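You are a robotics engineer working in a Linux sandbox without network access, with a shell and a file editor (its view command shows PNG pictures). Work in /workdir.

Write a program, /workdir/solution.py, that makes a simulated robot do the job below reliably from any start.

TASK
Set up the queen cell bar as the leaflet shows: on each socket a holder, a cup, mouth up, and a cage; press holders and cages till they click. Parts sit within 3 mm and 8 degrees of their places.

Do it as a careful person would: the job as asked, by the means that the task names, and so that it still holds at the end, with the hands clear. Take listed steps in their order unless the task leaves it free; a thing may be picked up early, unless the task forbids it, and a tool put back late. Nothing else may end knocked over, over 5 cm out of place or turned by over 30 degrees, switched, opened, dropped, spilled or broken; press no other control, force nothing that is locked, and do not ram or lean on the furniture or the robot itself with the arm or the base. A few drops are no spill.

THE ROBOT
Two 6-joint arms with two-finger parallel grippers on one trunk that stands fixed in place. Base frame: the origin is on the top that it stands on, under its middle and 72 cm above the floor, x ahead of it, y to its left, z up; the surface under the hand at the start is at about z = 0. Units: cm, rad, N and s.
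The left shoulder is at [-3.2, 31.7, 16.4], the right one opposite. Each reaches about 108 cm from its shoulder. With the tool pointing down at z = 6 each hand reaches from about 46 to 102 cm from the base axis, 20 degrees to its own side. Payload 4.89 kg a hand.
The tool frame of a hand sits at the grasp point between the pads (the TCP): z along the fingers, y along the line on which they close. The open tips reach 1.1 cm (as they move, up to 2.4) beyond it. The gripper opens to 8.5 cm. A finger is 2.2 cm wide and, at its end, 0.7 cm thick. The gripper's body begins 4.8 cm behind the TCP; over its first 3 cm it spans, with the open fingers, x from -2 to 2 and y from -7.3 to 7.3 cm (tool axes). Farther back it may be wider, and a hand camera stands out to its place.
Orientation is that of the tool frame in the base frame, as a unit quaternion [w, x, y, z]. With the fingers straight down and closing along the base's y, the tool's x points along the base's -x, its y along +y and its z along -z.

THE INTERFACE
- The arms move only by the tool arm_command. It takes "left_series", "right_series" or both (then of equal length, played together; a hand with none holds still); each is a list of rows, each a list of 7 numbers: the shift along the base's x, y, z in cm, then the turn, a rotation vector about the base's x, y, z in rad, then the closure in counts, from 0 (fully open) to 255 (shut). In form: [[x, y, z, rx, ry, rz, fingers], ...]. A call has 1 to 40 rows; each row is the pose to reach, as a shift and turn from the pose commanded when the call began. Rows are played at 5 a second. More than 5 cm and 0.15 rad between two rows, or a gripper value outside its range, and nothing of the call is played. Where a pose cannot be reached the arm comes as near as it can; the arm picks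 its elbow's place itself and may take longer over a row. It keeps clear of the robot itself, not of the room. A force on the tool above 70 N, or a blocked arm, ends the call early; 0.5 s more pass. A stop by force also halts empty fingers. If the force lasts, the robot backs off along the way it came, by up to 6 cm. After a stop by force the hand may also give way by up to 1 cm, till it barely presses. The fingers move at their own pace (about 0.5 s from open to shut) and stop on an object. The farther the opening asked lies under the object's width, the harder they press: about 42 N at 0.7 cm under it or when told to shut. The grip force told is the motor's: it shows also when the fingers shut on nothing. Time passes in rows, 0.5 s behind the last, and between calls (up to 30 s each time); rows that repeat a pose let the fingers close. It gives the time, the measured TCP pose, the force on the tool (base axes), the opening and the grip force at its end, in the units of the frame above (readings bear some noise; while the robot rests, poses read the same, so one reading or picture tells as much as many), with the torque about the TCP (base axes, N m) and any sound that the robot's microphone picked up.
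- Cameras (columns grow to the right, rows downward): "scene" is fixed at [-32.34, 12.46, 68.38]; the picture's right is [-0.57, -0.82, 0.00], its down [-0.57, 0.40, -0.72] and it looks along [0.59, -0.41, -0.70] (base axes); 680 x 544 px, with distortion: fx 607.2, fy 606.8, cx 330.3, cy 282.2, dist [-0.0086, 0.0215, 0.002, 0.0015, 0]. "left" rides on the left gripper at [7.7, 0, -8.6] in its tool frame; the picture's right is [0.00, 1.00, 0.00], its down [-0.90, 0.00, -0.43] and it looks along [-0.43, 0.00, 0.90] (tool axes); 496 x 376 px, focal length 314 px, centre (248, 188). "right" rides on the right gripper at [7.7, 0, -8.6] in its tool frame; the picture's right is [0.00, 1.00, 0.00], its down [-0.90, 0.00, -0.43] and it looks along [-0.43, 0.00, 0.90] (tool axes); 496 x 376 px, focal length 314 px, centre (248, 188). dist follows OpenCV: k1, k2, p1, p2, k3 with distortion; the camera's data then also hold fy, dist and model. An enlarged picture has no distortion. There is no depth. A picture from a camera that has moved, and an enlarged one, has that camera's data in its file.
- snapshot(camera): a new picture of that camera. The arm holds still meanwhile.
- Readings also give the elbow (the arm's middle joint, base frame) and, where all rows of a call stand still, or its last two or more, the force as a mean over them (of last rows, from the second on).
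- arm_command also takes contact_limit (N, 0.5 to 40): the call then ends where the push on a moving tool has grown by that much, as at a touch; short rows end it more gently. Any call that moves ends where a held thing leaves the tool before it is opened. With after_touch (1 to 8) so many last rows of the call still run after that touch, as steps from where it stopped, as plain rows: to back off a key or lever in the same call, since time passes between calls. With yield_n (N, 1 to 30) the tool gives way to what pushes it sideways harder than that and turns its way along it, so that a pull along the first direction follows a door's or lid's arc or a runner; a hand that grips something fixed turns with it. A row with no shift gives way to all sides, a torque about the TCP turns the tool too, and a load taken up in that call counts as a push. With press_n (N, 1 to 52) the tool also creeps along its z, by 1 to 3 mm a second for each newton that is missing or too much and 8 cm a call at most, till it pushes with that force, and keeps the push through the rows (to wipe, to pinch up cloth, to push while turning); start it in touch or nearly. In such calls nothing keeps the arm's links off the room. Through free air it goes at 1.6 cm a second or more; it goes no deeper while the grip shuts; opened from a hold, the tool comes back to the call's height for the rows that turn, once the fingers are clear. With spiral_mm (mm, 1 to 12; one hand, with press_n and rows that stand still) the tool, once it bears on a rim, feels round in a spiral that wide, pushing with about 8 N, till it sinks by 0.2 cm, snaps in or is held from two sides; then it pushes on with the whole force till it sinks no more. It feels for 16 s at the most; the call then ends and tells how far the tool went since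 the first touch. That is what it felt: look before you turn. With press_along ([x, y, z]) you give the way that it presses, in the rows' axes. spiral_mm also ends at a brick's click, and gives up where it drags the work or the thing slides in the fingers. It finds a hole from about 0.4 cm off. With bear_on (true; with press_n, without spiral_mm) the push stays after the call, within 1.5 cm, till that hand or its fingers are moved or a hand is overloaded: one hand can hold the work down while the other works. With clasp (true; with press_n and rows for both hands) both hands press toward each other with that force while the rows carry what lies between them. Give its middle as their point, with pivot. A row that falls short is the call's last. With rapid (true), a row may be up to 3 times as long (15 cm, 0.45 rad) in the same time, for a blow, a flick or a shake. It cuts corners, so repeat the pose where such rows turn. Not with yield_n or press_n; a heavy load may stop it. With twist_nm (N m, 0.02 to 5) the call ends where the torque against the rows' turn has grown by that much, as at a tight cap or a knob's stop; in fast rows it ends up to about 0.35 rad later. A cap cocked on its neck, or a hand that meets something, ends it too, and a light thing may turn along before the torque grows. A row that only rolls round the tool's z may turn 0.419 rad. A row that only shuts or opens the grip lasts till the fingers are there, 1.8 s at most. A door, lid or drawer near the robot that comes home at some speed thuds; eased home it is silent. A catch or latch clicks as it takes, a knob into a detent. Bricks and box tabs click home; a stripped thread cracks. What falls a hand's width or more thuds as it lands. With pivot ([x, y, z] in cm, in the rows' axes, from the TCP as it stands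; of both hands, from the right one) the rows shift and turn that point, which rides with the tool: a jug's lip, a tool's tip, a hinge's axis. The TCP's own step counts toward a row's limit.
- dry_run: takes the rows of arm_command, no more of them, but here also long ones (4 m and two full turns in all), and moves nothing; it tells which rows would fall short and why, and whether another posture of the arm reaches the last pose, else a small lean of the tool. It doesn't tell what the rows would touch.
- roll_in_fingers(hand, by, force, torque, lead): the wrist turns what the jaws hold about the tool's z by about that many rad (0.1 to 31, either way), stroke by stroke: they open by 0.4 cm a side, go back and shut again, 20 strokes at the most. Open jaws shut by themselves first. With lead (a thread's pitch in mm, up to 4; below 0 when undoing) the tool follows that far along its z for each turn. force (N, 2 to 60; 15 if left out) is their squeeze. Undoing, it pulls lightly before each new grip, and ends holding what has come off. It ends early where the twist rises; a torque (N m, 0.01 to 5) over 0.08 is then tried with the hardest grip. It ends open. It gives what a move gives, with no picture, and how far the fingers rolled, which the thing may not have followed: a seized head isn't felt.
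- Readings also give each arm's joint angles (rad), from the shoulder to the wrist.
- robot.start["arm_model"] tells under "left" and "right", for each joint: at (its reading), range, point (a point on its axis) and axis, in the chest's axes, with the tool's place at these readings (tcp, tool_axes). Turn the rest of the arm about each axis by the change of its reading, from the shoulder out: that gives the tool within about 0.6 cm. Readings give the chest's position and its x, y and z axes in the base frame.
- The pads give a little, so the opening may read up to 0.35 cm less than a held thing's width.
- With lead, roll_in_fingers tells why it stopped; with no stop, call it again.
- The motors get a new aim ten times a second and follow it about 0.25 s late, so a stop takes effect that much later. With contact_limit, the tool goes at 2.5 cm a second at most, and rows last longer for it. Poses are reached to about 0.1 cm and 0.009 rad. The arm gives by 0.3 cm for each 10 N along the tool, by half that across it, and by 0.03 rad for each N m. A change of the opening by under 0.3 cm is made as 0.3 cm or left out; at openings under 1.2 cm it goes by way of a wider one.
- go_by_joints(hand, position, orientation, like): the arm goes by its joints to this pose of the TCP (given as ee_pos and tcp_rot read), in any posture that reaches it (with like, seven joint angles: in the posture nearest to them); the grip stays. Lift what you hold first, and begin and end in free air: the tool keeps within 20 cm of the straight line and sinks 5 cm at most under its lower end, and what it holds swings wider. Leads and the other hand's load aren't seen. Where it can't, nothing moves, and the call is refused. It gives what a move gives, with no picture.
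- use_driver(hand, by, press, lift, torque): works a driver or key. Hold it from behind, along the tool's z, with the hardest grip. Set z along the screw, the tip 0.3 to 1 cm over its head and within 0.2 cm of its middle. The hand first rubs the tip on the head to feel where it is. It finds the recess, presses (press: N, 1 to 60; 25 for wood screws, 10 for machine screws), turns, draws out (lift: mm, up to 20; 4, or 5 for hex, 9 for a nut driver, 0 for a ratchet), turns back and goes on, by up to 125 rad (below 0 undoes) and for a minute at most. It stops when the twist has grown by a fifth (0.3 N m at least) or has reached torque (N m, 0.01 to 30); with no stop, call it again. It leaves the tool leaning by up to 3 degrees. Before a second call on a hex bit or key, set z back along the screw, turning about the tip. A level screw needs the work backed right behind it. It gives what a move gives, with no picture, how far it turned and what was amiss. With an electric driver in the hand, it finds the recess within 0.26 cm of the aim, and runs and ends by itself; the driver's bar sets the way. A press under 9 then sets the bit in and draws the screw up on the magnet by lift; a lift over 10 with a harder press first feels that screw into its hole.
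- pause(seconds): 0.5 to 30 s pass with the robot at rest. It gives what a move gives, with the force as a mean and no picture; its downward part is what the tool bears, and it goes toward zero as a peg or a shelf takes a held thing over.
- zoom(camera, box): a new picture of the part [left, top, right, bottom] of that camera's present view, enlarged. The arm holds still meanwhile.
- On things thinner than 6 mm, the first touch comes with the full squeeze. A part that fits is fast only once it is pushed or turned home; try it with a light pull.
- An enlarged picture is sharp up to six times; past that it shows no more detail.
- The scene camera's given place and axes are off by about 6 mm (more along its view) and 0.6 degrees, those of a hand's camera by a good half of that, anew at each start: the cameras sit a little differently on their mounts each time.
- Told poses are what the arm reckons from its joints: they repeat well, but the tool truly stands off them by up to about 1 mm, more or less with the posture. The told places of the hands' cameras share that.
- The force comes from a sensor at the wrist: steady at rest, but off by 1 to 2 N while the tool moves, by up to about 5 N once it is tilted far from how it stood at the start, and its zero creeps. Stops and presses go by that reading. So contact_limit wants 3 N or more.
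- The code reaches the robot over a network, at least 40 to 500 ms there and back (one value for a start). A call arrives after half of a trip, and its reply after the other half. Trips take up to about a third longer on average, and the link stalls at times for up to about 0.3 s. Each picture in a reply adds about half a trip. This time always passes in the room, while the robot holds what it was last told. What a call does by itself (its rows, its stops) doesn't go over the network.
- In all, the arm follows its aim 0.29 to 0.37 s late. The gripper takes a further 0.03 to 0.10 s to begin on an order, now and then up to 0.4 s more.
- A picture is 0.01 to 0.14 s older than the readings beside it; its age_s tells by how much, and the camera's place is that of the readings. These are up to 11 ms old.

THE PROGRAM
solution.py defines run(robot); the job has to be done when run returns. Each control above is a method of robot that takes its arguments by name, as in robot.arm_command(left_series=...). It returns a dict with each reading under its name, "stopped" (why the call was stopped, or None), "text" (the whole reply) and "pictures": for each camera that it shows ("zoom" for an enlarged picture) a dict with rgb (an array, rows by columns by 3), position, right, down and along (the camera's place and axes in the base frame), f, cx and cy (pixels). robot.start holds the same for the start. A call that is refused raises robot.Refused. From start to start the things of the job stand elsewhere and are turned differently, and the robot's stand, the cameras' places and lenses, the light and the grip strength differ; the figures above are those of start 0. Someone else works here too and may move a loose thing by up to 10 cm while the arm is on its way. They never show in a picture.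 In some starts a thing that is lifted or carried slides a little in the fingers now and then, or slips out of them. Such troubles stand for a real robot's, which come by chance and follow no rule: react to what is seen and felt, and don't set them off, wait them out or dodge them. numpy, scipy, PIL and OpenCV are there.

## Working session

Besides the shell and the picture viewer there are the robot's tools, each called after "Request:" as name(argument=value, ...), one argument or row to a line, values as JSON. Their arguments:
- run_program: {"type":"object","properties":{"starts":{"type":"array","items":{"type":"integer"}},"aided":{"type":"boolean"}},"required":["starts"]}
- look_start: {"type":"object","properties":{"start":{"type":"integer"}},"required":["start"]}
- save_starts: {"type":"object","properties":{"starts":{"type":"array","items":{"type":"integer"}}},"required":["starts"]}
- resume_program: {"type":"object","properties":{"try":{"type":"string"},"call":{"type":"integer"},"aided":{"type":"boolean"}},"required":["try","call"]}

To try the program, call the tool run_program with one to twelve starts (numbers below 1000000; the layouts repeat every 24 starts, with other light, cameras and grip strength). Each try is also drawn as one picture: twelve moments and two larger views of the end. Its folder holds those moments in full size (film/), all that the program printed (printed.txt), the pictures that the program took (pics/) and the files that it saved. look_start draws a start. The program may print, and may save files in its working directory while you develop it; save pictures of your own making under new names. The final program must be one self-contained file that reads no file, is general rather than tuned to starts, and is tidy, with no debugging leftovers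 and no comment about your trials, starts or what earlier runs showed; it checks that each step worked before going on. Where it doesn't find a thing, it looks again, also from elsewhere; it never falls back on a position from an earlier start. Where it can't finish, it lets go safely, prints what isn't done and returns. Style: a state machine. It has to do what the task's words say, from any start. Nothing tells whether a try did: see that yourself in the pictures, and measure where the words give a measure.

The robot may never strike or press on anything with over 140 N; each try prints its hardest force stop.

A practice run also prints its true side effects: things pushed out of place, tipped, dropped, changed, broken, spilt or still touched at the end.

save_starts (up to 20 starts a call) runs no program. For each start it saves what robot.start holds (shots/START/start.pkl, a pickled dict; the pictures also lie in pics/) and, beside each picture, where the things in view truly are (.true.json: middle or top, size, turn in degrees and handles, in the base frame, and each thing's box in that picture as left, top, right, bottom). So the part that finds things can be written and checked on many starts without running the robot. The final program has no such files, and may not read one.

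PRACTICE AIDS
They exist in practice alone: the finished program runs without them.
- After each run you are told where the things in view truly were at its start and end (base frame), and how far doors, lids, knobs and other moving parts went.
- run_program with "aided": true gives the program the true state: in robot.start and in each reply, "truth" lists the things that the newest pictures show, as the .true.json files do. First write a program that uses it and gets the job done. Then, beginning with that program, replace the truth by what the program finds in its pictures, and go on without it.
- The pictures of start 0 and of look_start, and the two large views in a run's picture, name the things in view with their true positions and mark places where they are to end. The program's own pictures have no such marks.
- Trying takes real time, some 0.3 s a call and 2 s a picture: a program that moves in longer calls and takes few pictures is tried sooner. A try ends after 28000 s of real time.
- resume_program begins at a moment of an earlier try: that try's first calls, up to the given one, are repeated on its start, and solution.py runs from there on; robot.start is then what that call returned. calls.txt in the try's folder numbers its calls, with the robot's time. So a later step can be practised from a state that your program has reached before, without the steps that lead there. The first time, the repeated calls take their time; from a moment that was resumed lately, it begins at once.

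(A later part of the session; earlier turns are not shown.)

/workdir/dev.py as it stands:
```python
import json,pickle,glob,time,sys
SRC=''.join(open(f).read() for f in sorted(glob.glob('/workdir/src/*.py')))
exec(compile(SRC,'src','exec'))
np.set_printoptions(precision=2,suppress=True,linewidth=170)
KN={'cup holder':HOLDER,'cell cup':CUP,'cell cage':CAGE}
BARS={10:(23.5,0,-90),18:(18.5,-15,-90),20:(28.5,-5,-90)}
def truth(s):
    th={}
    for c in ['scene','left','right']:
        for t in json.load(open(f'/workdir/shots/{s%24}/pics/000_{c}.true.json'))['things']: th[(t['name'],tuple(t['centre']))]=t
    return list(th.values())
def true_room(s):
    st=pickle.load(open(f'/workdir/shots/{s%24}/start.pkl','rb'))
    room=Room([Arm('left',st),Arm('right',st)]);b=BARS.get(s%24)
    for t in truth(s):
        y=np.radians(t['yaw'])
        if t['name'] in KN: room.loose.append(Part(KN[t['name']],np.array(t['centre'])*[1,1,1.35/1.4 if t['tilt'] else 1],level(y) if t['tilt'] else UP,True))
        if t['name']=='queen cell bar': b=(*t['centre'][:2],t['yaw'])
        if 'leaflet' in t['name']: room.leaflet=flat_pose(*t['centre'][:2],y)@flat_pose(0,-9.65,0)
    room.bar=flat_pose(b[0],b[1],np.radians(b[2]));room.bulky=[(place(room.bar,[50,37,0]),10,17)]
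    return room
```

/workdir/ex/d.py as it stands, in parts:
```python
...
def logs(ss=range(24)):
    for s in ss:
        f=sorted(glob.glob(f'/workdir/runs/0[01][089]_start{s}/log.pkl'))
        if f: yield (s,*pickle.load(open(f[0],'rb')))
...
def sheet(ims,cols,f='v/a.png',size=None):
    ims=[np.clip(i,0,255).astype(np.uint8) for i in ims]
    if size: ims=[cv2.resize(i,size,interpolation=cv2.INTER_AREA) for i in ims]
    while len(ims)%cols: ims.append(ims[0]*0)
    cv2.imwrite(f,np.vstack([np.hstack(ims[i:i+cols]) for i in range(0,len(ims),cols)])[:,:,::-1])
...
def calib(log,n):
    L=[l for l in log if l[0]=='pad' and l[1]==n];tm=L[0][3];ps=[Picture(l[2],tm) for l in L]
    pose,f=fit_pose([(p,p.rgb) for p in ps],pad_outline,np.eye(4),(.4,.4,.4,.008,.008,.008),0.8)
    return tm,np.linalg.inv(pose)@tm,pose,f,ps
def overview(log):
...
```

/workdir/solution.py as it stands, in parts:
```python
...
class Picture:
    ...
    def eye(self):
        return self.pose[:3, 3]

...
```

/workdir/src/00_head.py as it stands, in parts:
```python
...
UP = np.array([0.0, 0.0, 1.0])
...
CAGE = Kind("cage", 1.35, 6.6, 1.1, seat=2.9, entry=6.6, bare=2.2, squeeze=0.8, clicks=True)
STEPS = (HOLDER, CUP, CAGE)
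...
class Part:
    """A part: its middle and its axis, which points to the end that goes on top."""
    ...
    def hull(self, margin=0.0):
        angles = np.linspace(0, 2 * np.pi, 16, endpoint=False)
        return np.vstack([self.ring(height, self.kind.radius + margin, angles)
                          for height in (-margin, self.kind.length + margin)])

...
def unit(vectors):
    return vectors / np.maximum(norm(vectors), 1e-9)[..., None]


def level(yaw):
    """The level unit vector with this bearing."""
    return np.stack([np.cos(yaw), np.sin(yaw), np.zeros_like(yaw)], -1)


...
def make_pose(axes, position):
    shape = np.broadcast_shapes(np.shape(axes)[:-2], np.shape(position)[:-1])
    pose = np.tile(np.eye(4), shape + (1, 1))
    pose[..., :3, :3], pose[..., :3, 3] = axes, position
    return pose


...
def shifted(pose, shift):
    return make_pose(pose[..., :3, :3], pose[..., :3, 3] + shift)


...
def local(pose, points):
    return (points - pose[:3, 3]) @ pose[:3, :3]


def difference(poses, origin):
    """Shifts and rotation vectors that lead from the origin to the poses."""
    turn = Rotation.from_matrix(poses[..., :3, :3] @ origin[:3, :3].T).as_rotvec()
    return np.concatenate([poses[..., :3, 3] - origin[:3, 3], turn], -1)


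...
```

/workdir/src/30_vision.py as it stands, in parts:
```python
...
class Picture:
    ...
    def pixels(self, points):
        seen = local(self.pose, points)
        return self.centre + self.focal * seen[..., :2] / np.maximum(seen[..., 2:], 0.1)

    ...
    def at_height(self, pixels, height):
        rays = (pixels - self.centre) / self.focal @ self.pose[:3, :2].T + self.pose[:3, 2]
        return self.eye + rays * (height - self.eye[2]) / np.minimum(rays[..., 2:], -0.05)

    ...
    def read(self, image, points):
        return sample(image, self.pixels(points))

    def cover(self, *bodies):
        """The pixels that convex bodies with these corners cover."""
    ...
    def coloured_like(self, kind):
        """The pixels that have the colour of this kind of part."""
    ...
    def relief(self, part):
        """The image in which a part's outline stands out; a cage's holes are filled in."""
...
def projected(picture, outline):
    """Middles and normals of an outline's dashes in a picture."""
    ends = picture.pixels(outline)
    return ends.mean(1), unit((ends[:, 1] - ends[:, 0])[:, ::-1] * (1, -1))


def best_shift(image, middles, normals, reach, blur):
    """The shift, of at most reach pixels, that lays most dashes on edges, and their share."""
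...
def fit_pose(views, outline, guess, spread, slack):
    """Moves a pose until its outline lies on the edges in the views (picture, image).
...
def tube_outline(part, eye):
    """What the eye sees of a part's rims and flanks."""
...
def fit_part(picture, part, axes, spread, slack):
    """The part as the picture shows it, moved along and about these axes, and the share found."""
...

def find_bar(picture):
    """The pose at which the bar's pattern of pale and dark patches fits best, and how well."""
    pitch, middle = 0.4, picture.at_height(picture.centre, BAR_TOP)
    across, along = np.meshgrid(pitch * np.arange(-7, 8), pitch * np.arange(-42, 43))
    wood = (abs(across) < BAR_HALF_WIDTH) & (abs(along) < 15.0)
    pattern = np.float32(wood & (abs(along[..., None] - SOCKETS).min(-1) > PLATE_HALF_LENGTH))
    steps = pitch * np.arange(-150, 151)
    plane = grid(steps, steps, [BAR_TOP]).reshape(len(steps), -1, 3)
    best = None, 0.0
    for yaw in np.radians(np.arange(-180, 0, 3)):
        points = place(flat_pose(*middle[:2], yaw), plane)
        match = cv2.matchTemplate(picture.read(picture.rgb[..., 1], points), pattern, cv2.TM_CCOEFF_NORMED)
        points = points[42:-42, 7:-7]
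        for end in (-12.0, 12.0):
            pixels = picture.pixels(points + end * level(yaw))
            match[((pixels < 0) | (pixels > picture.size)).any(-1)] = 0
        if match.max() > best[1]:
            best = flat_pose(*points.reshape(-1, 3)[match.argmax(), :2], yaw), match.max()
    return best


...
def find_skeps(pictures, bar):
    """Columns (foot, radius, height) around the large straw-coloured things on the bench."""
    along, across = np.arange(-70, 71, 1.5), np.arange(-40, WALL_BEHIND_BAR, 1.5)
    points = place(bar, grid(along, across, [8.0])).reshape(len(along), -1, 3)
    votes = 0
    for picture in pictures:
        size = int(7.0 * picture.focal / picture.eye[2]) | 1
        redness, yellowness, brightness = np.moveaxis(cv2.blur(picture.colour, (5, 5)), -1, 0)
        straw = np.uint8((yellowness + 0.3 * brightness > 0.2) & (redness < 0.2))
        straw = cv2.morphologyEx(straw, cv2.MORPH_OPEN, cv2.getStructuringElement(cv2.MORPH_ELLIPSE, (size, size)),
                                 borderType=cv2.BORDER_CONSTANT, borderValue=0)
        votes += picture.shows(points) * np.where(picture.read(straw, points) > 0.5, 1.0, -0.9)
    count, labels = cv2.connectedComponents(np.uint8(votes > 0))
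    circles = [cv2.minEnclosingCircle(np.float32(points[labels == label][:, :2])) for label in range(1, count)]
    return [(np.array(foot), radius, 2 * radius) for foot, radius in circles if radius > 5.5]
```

View /workdir/v/a.png

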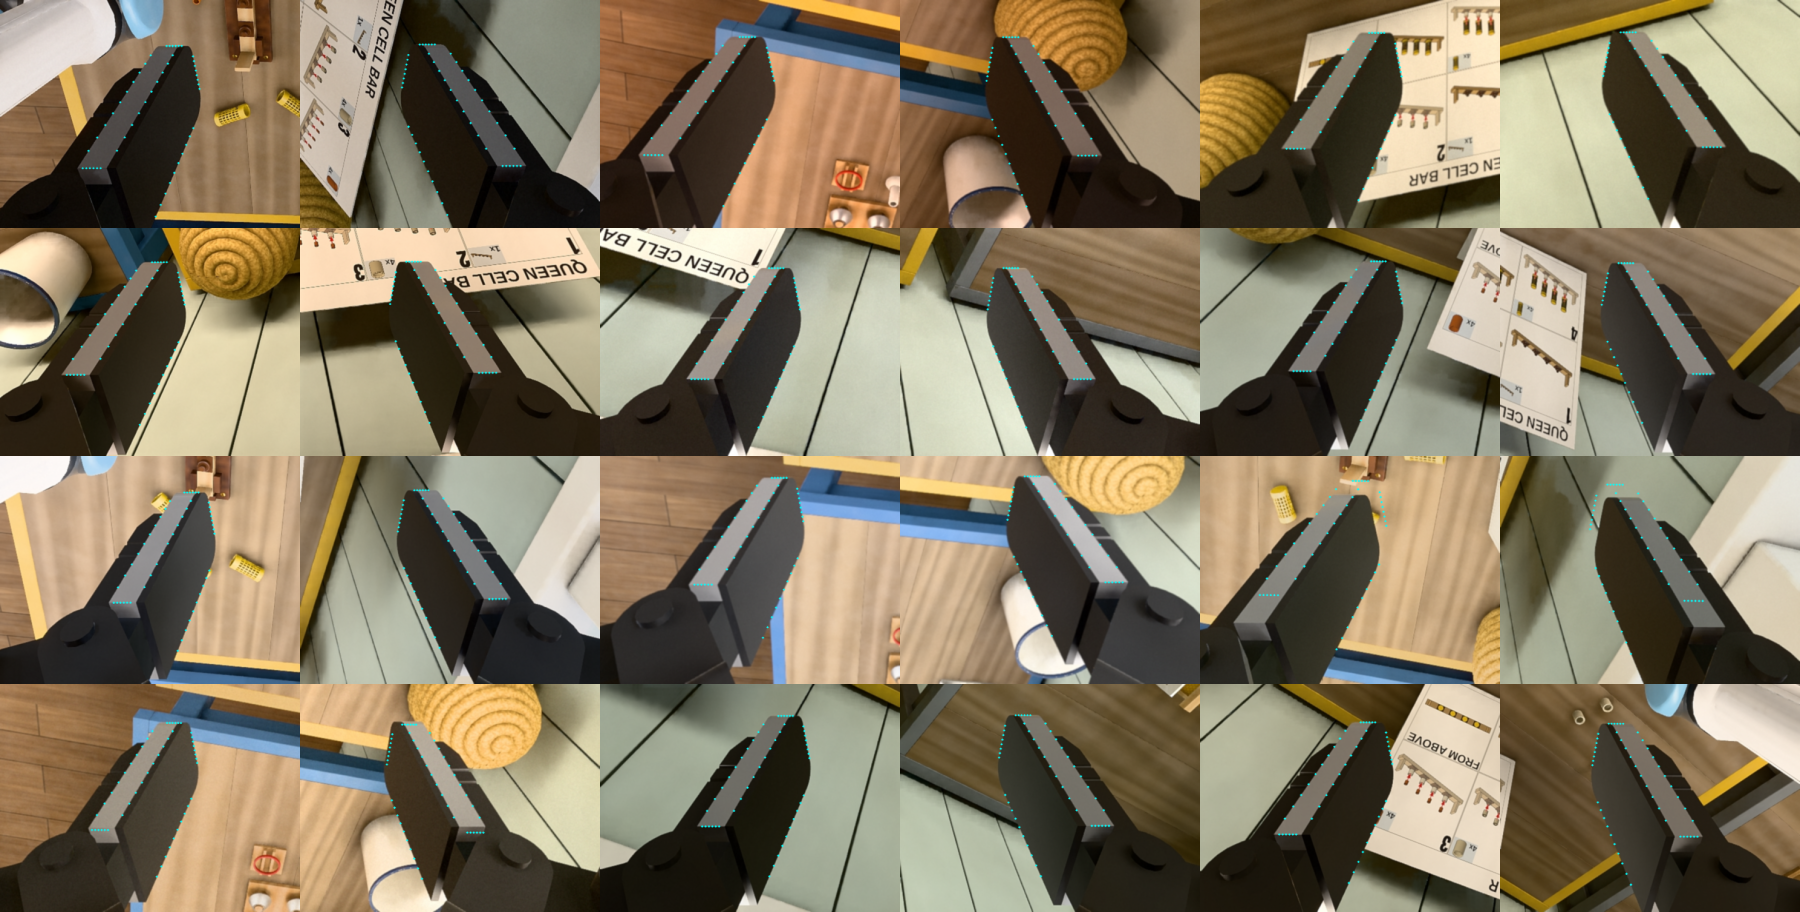

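```bash
cd /workdir; python3 - <<'E'
s=open('src/30_vision.py').read()
s=s.replace("(yellowness + 0.3 * brightness > 0.2) & (redness < 0.2)","(yellowness + 0.7 * np.minimum(brightness, 0) > 0.2) & (redness < 0.2)")
s=s.replace('''def find_bar(picture):''','''def best_fit(fits):
    return max(fits, key=lambda fit: fit[1], default=(None, 0.0))


def find_pads(pictures, tool):
    """Where the tool seems to be in pictures of its open fingers, and the share found."""
    views = [(picture, picture.rgb) for picture in pictures]
    sight = unit(tool[:3, 3] - pictures[0].eye)
    spread = (0.5, 0.5, 0.5, 0.008, 0.008, 0.008)
    pose, _ = best_fit(fit_pose(views, pad_outline, shifted(tool, depth * sight), spread, 1.1)
                       for depth in np.linspace(-0.9, 0.9, 7))
    return fit_pose(views, pad_outline, make_pose(tool[:3, :3], pose[:3, 3]), spread, 0.05)


def find_bar(picture):''')
s+='''

def resting(kind, spot, axis):
    """A part that stands or lies on the spot."""
    return Part(kind, spot + UP * (kind.length / 2 if abs(axis[2]) > 0.7 else kind.radius), axis)


def colour_share(picture, part):
    """How much of the place where the part should show has its colour."""
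    inside = picture.cover(part.hull())
    return picture.coloured_like(part.kind)[inside].sum() / max(inside.sum(), 1)


def fit_resting(picture, part, slack):
    """Measures a part that rests on something; the share found is zero if its colour is wrong."""
    part, found = fit_part(picture, part, np.eye(3), (1, 1, 0, 0, 0, 0.3 * part.lying), slack)
    return part, found * (colour_share(picture, part) > (0.5 if part.kind is CAGE else 0.12))


def find_part(picture, kind, point, floors):
    """The part that shows in the direction of the point, standing or lying at one of these heights."""
    image, scale = picture.relief(Part(kind, point, UP)), picture.scale(point)
    guesses = []
    for floor in floors:
        for axis in [UP, *level(np.radians(np.arange(0, 180, 12)))]:
            height = resting(kind, floor * UP, axis).centre[2]
            guess = Part(kind, picture.at_height(picture.pixels(point), height), axis)
            shift, score = best_shift(image, *projected(picture, tube_outline(guess, picture.eye)),
                                      0.45 * kind.length * scale, 1.0 + 0.02 * kind.length * scale)
            guess.centre = picture.at_height(picture.pixels(point) + shift, height)
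            guesses.append((score + 0.3 * (not guess.lying and not floor), guess))
    guesses.sort(key=lambda guess: -guess[0])
    fits = [fit_resting(picture, guess, 0.1) for _, guess in guesses[:3 + len(floors)]]
    return best_fit((part, found - 0.05 * (part.lying != (kind is CAGE))) for part, found in fits)


def largest_patch(picture, mask, kind):
    """The middle and the pixels of the largest patch that may be such a part, or None."""
    scale = picture.focal / picture.eye[2]
    size = int(0.6 * scale) | 1
    closed = cv2.morphologyEx(np.uint8(mask), cv2.MORPH_CLOSE, np.ones((size, size), np.uint8))
    _, labels, stats, middles = cv2.connectedComponentsWithStats(closed)
    for label in 1 + np.argsort(-stats[1:, cv2.CC_STAT_AREA]):
        point = picture.at_height(middles[label], 1.4)
        area = stats[label, cv2.CC_STAT_AREA] / picture.scale(point) ** 2 / (2 * kind.radius * kind.length)
        if 0.15 < area < 5.0:
            return point, labels == label
    return None
'''
open('src/30_vision.py','w').write(s)
s=open('ex/d.py').read()
s=s.replace("fit_pose([(p,p.rgb) for p in ps],pad_outline,np.eye(4),(.4,.4,.4,.008,.008,.008),0.8)","find_pads(ps,np.eye(4))")
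s+='''
def cached():
    if not os.path.exists('/tmp/ov.pkl'): pickle.dump([(s,overview(log)[1],tr) for s,log,tr in logs()],open('/tmp/ov.pkl','wb'))
    return pickle.load(open('/tmp/ov.pkl','rb'))
'''
open('ex/d.py','w').write(s)
E
cat > ex/c3.py <<'E'
exec(open('ex/d.py').read())
for s,log,tr in logs([4,8,10]):
    t0=time.time();print(s,[(difference(c[2],np.eye(4))*[1,1,1,57,57,57],round(c[3],2)) for c in (calib(log,n) for n in('left','right'))],time.time()-t0)
ims=[]
for s,P,tr in cached():
    room=true_room(s)
    print(s,[np.r_[local(room.bar,np.r_[f,0])[:2],r].round().tolist() for f,r,h in find_skeps(P,room.bar)],end=' ')
    if s in(0,1,3,12):
        for p in (P[2],P[3],P[4]):
            im=p.rgb*.6
            for k,c in zip(STEPS,((0,255,255),(255,0,255),(0,255,0))): im[p.coloured_like(k)]=c
            ims.append(im)
sheet(ims,3)
E
python3 ex/c3.py
```

```text
4 [(array([ 0.22, -0.38, -0.87, -0.25, -0.16,  0.24]), np.float64(1.0)), (array([-0.34, -0.12,  0.47,  0.08,  0.2 , -0.17]), np.float64(0.98))] 1.3950412273406982
8 [(array([-0.59, -0.3 ,  0.82,  0.07,  0.2 ,  0.1 ]), np.float64(0.99)), (array([ 0.31, -0.1 , -0.09, -0.22,  0.13, -0.45]), np.float64(0.98))] 1.3314998149871826
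10 [(array([ 0.12, -0.1 , -0.09,  0.14,  0.01, -0.02]), np.float64(1.0)), (array([ 0.2 ,  0.29, -0.28, -0.13, -0.09,  0.07]), np.float64(0.91))] 1.1250336170196533
0 [[47.0, 38.0, 13.0]] 1 [[50.0, 36.0, 12.0]] 2 [[50.0, 36.0, 13.0]] 3 [[47.0, 38.0, 14.0]] 4 [[49.0, 37.0, 13.0]] 5 [[46.0, 33.0, 10.0]] 6 [[49.0, 36.0, 13.0]] 7 [[50.0, 36.0, 13.0]] 8 [[48.0, 36.0, 13.0]] 9 [[46.0, 34.0, 13.0]] 10 [[50.0, 36.0, 12.0]] 11 [[49.0, 37.0, 14.0]] 12 [[46.0, 36.0, 11.0]] 
```

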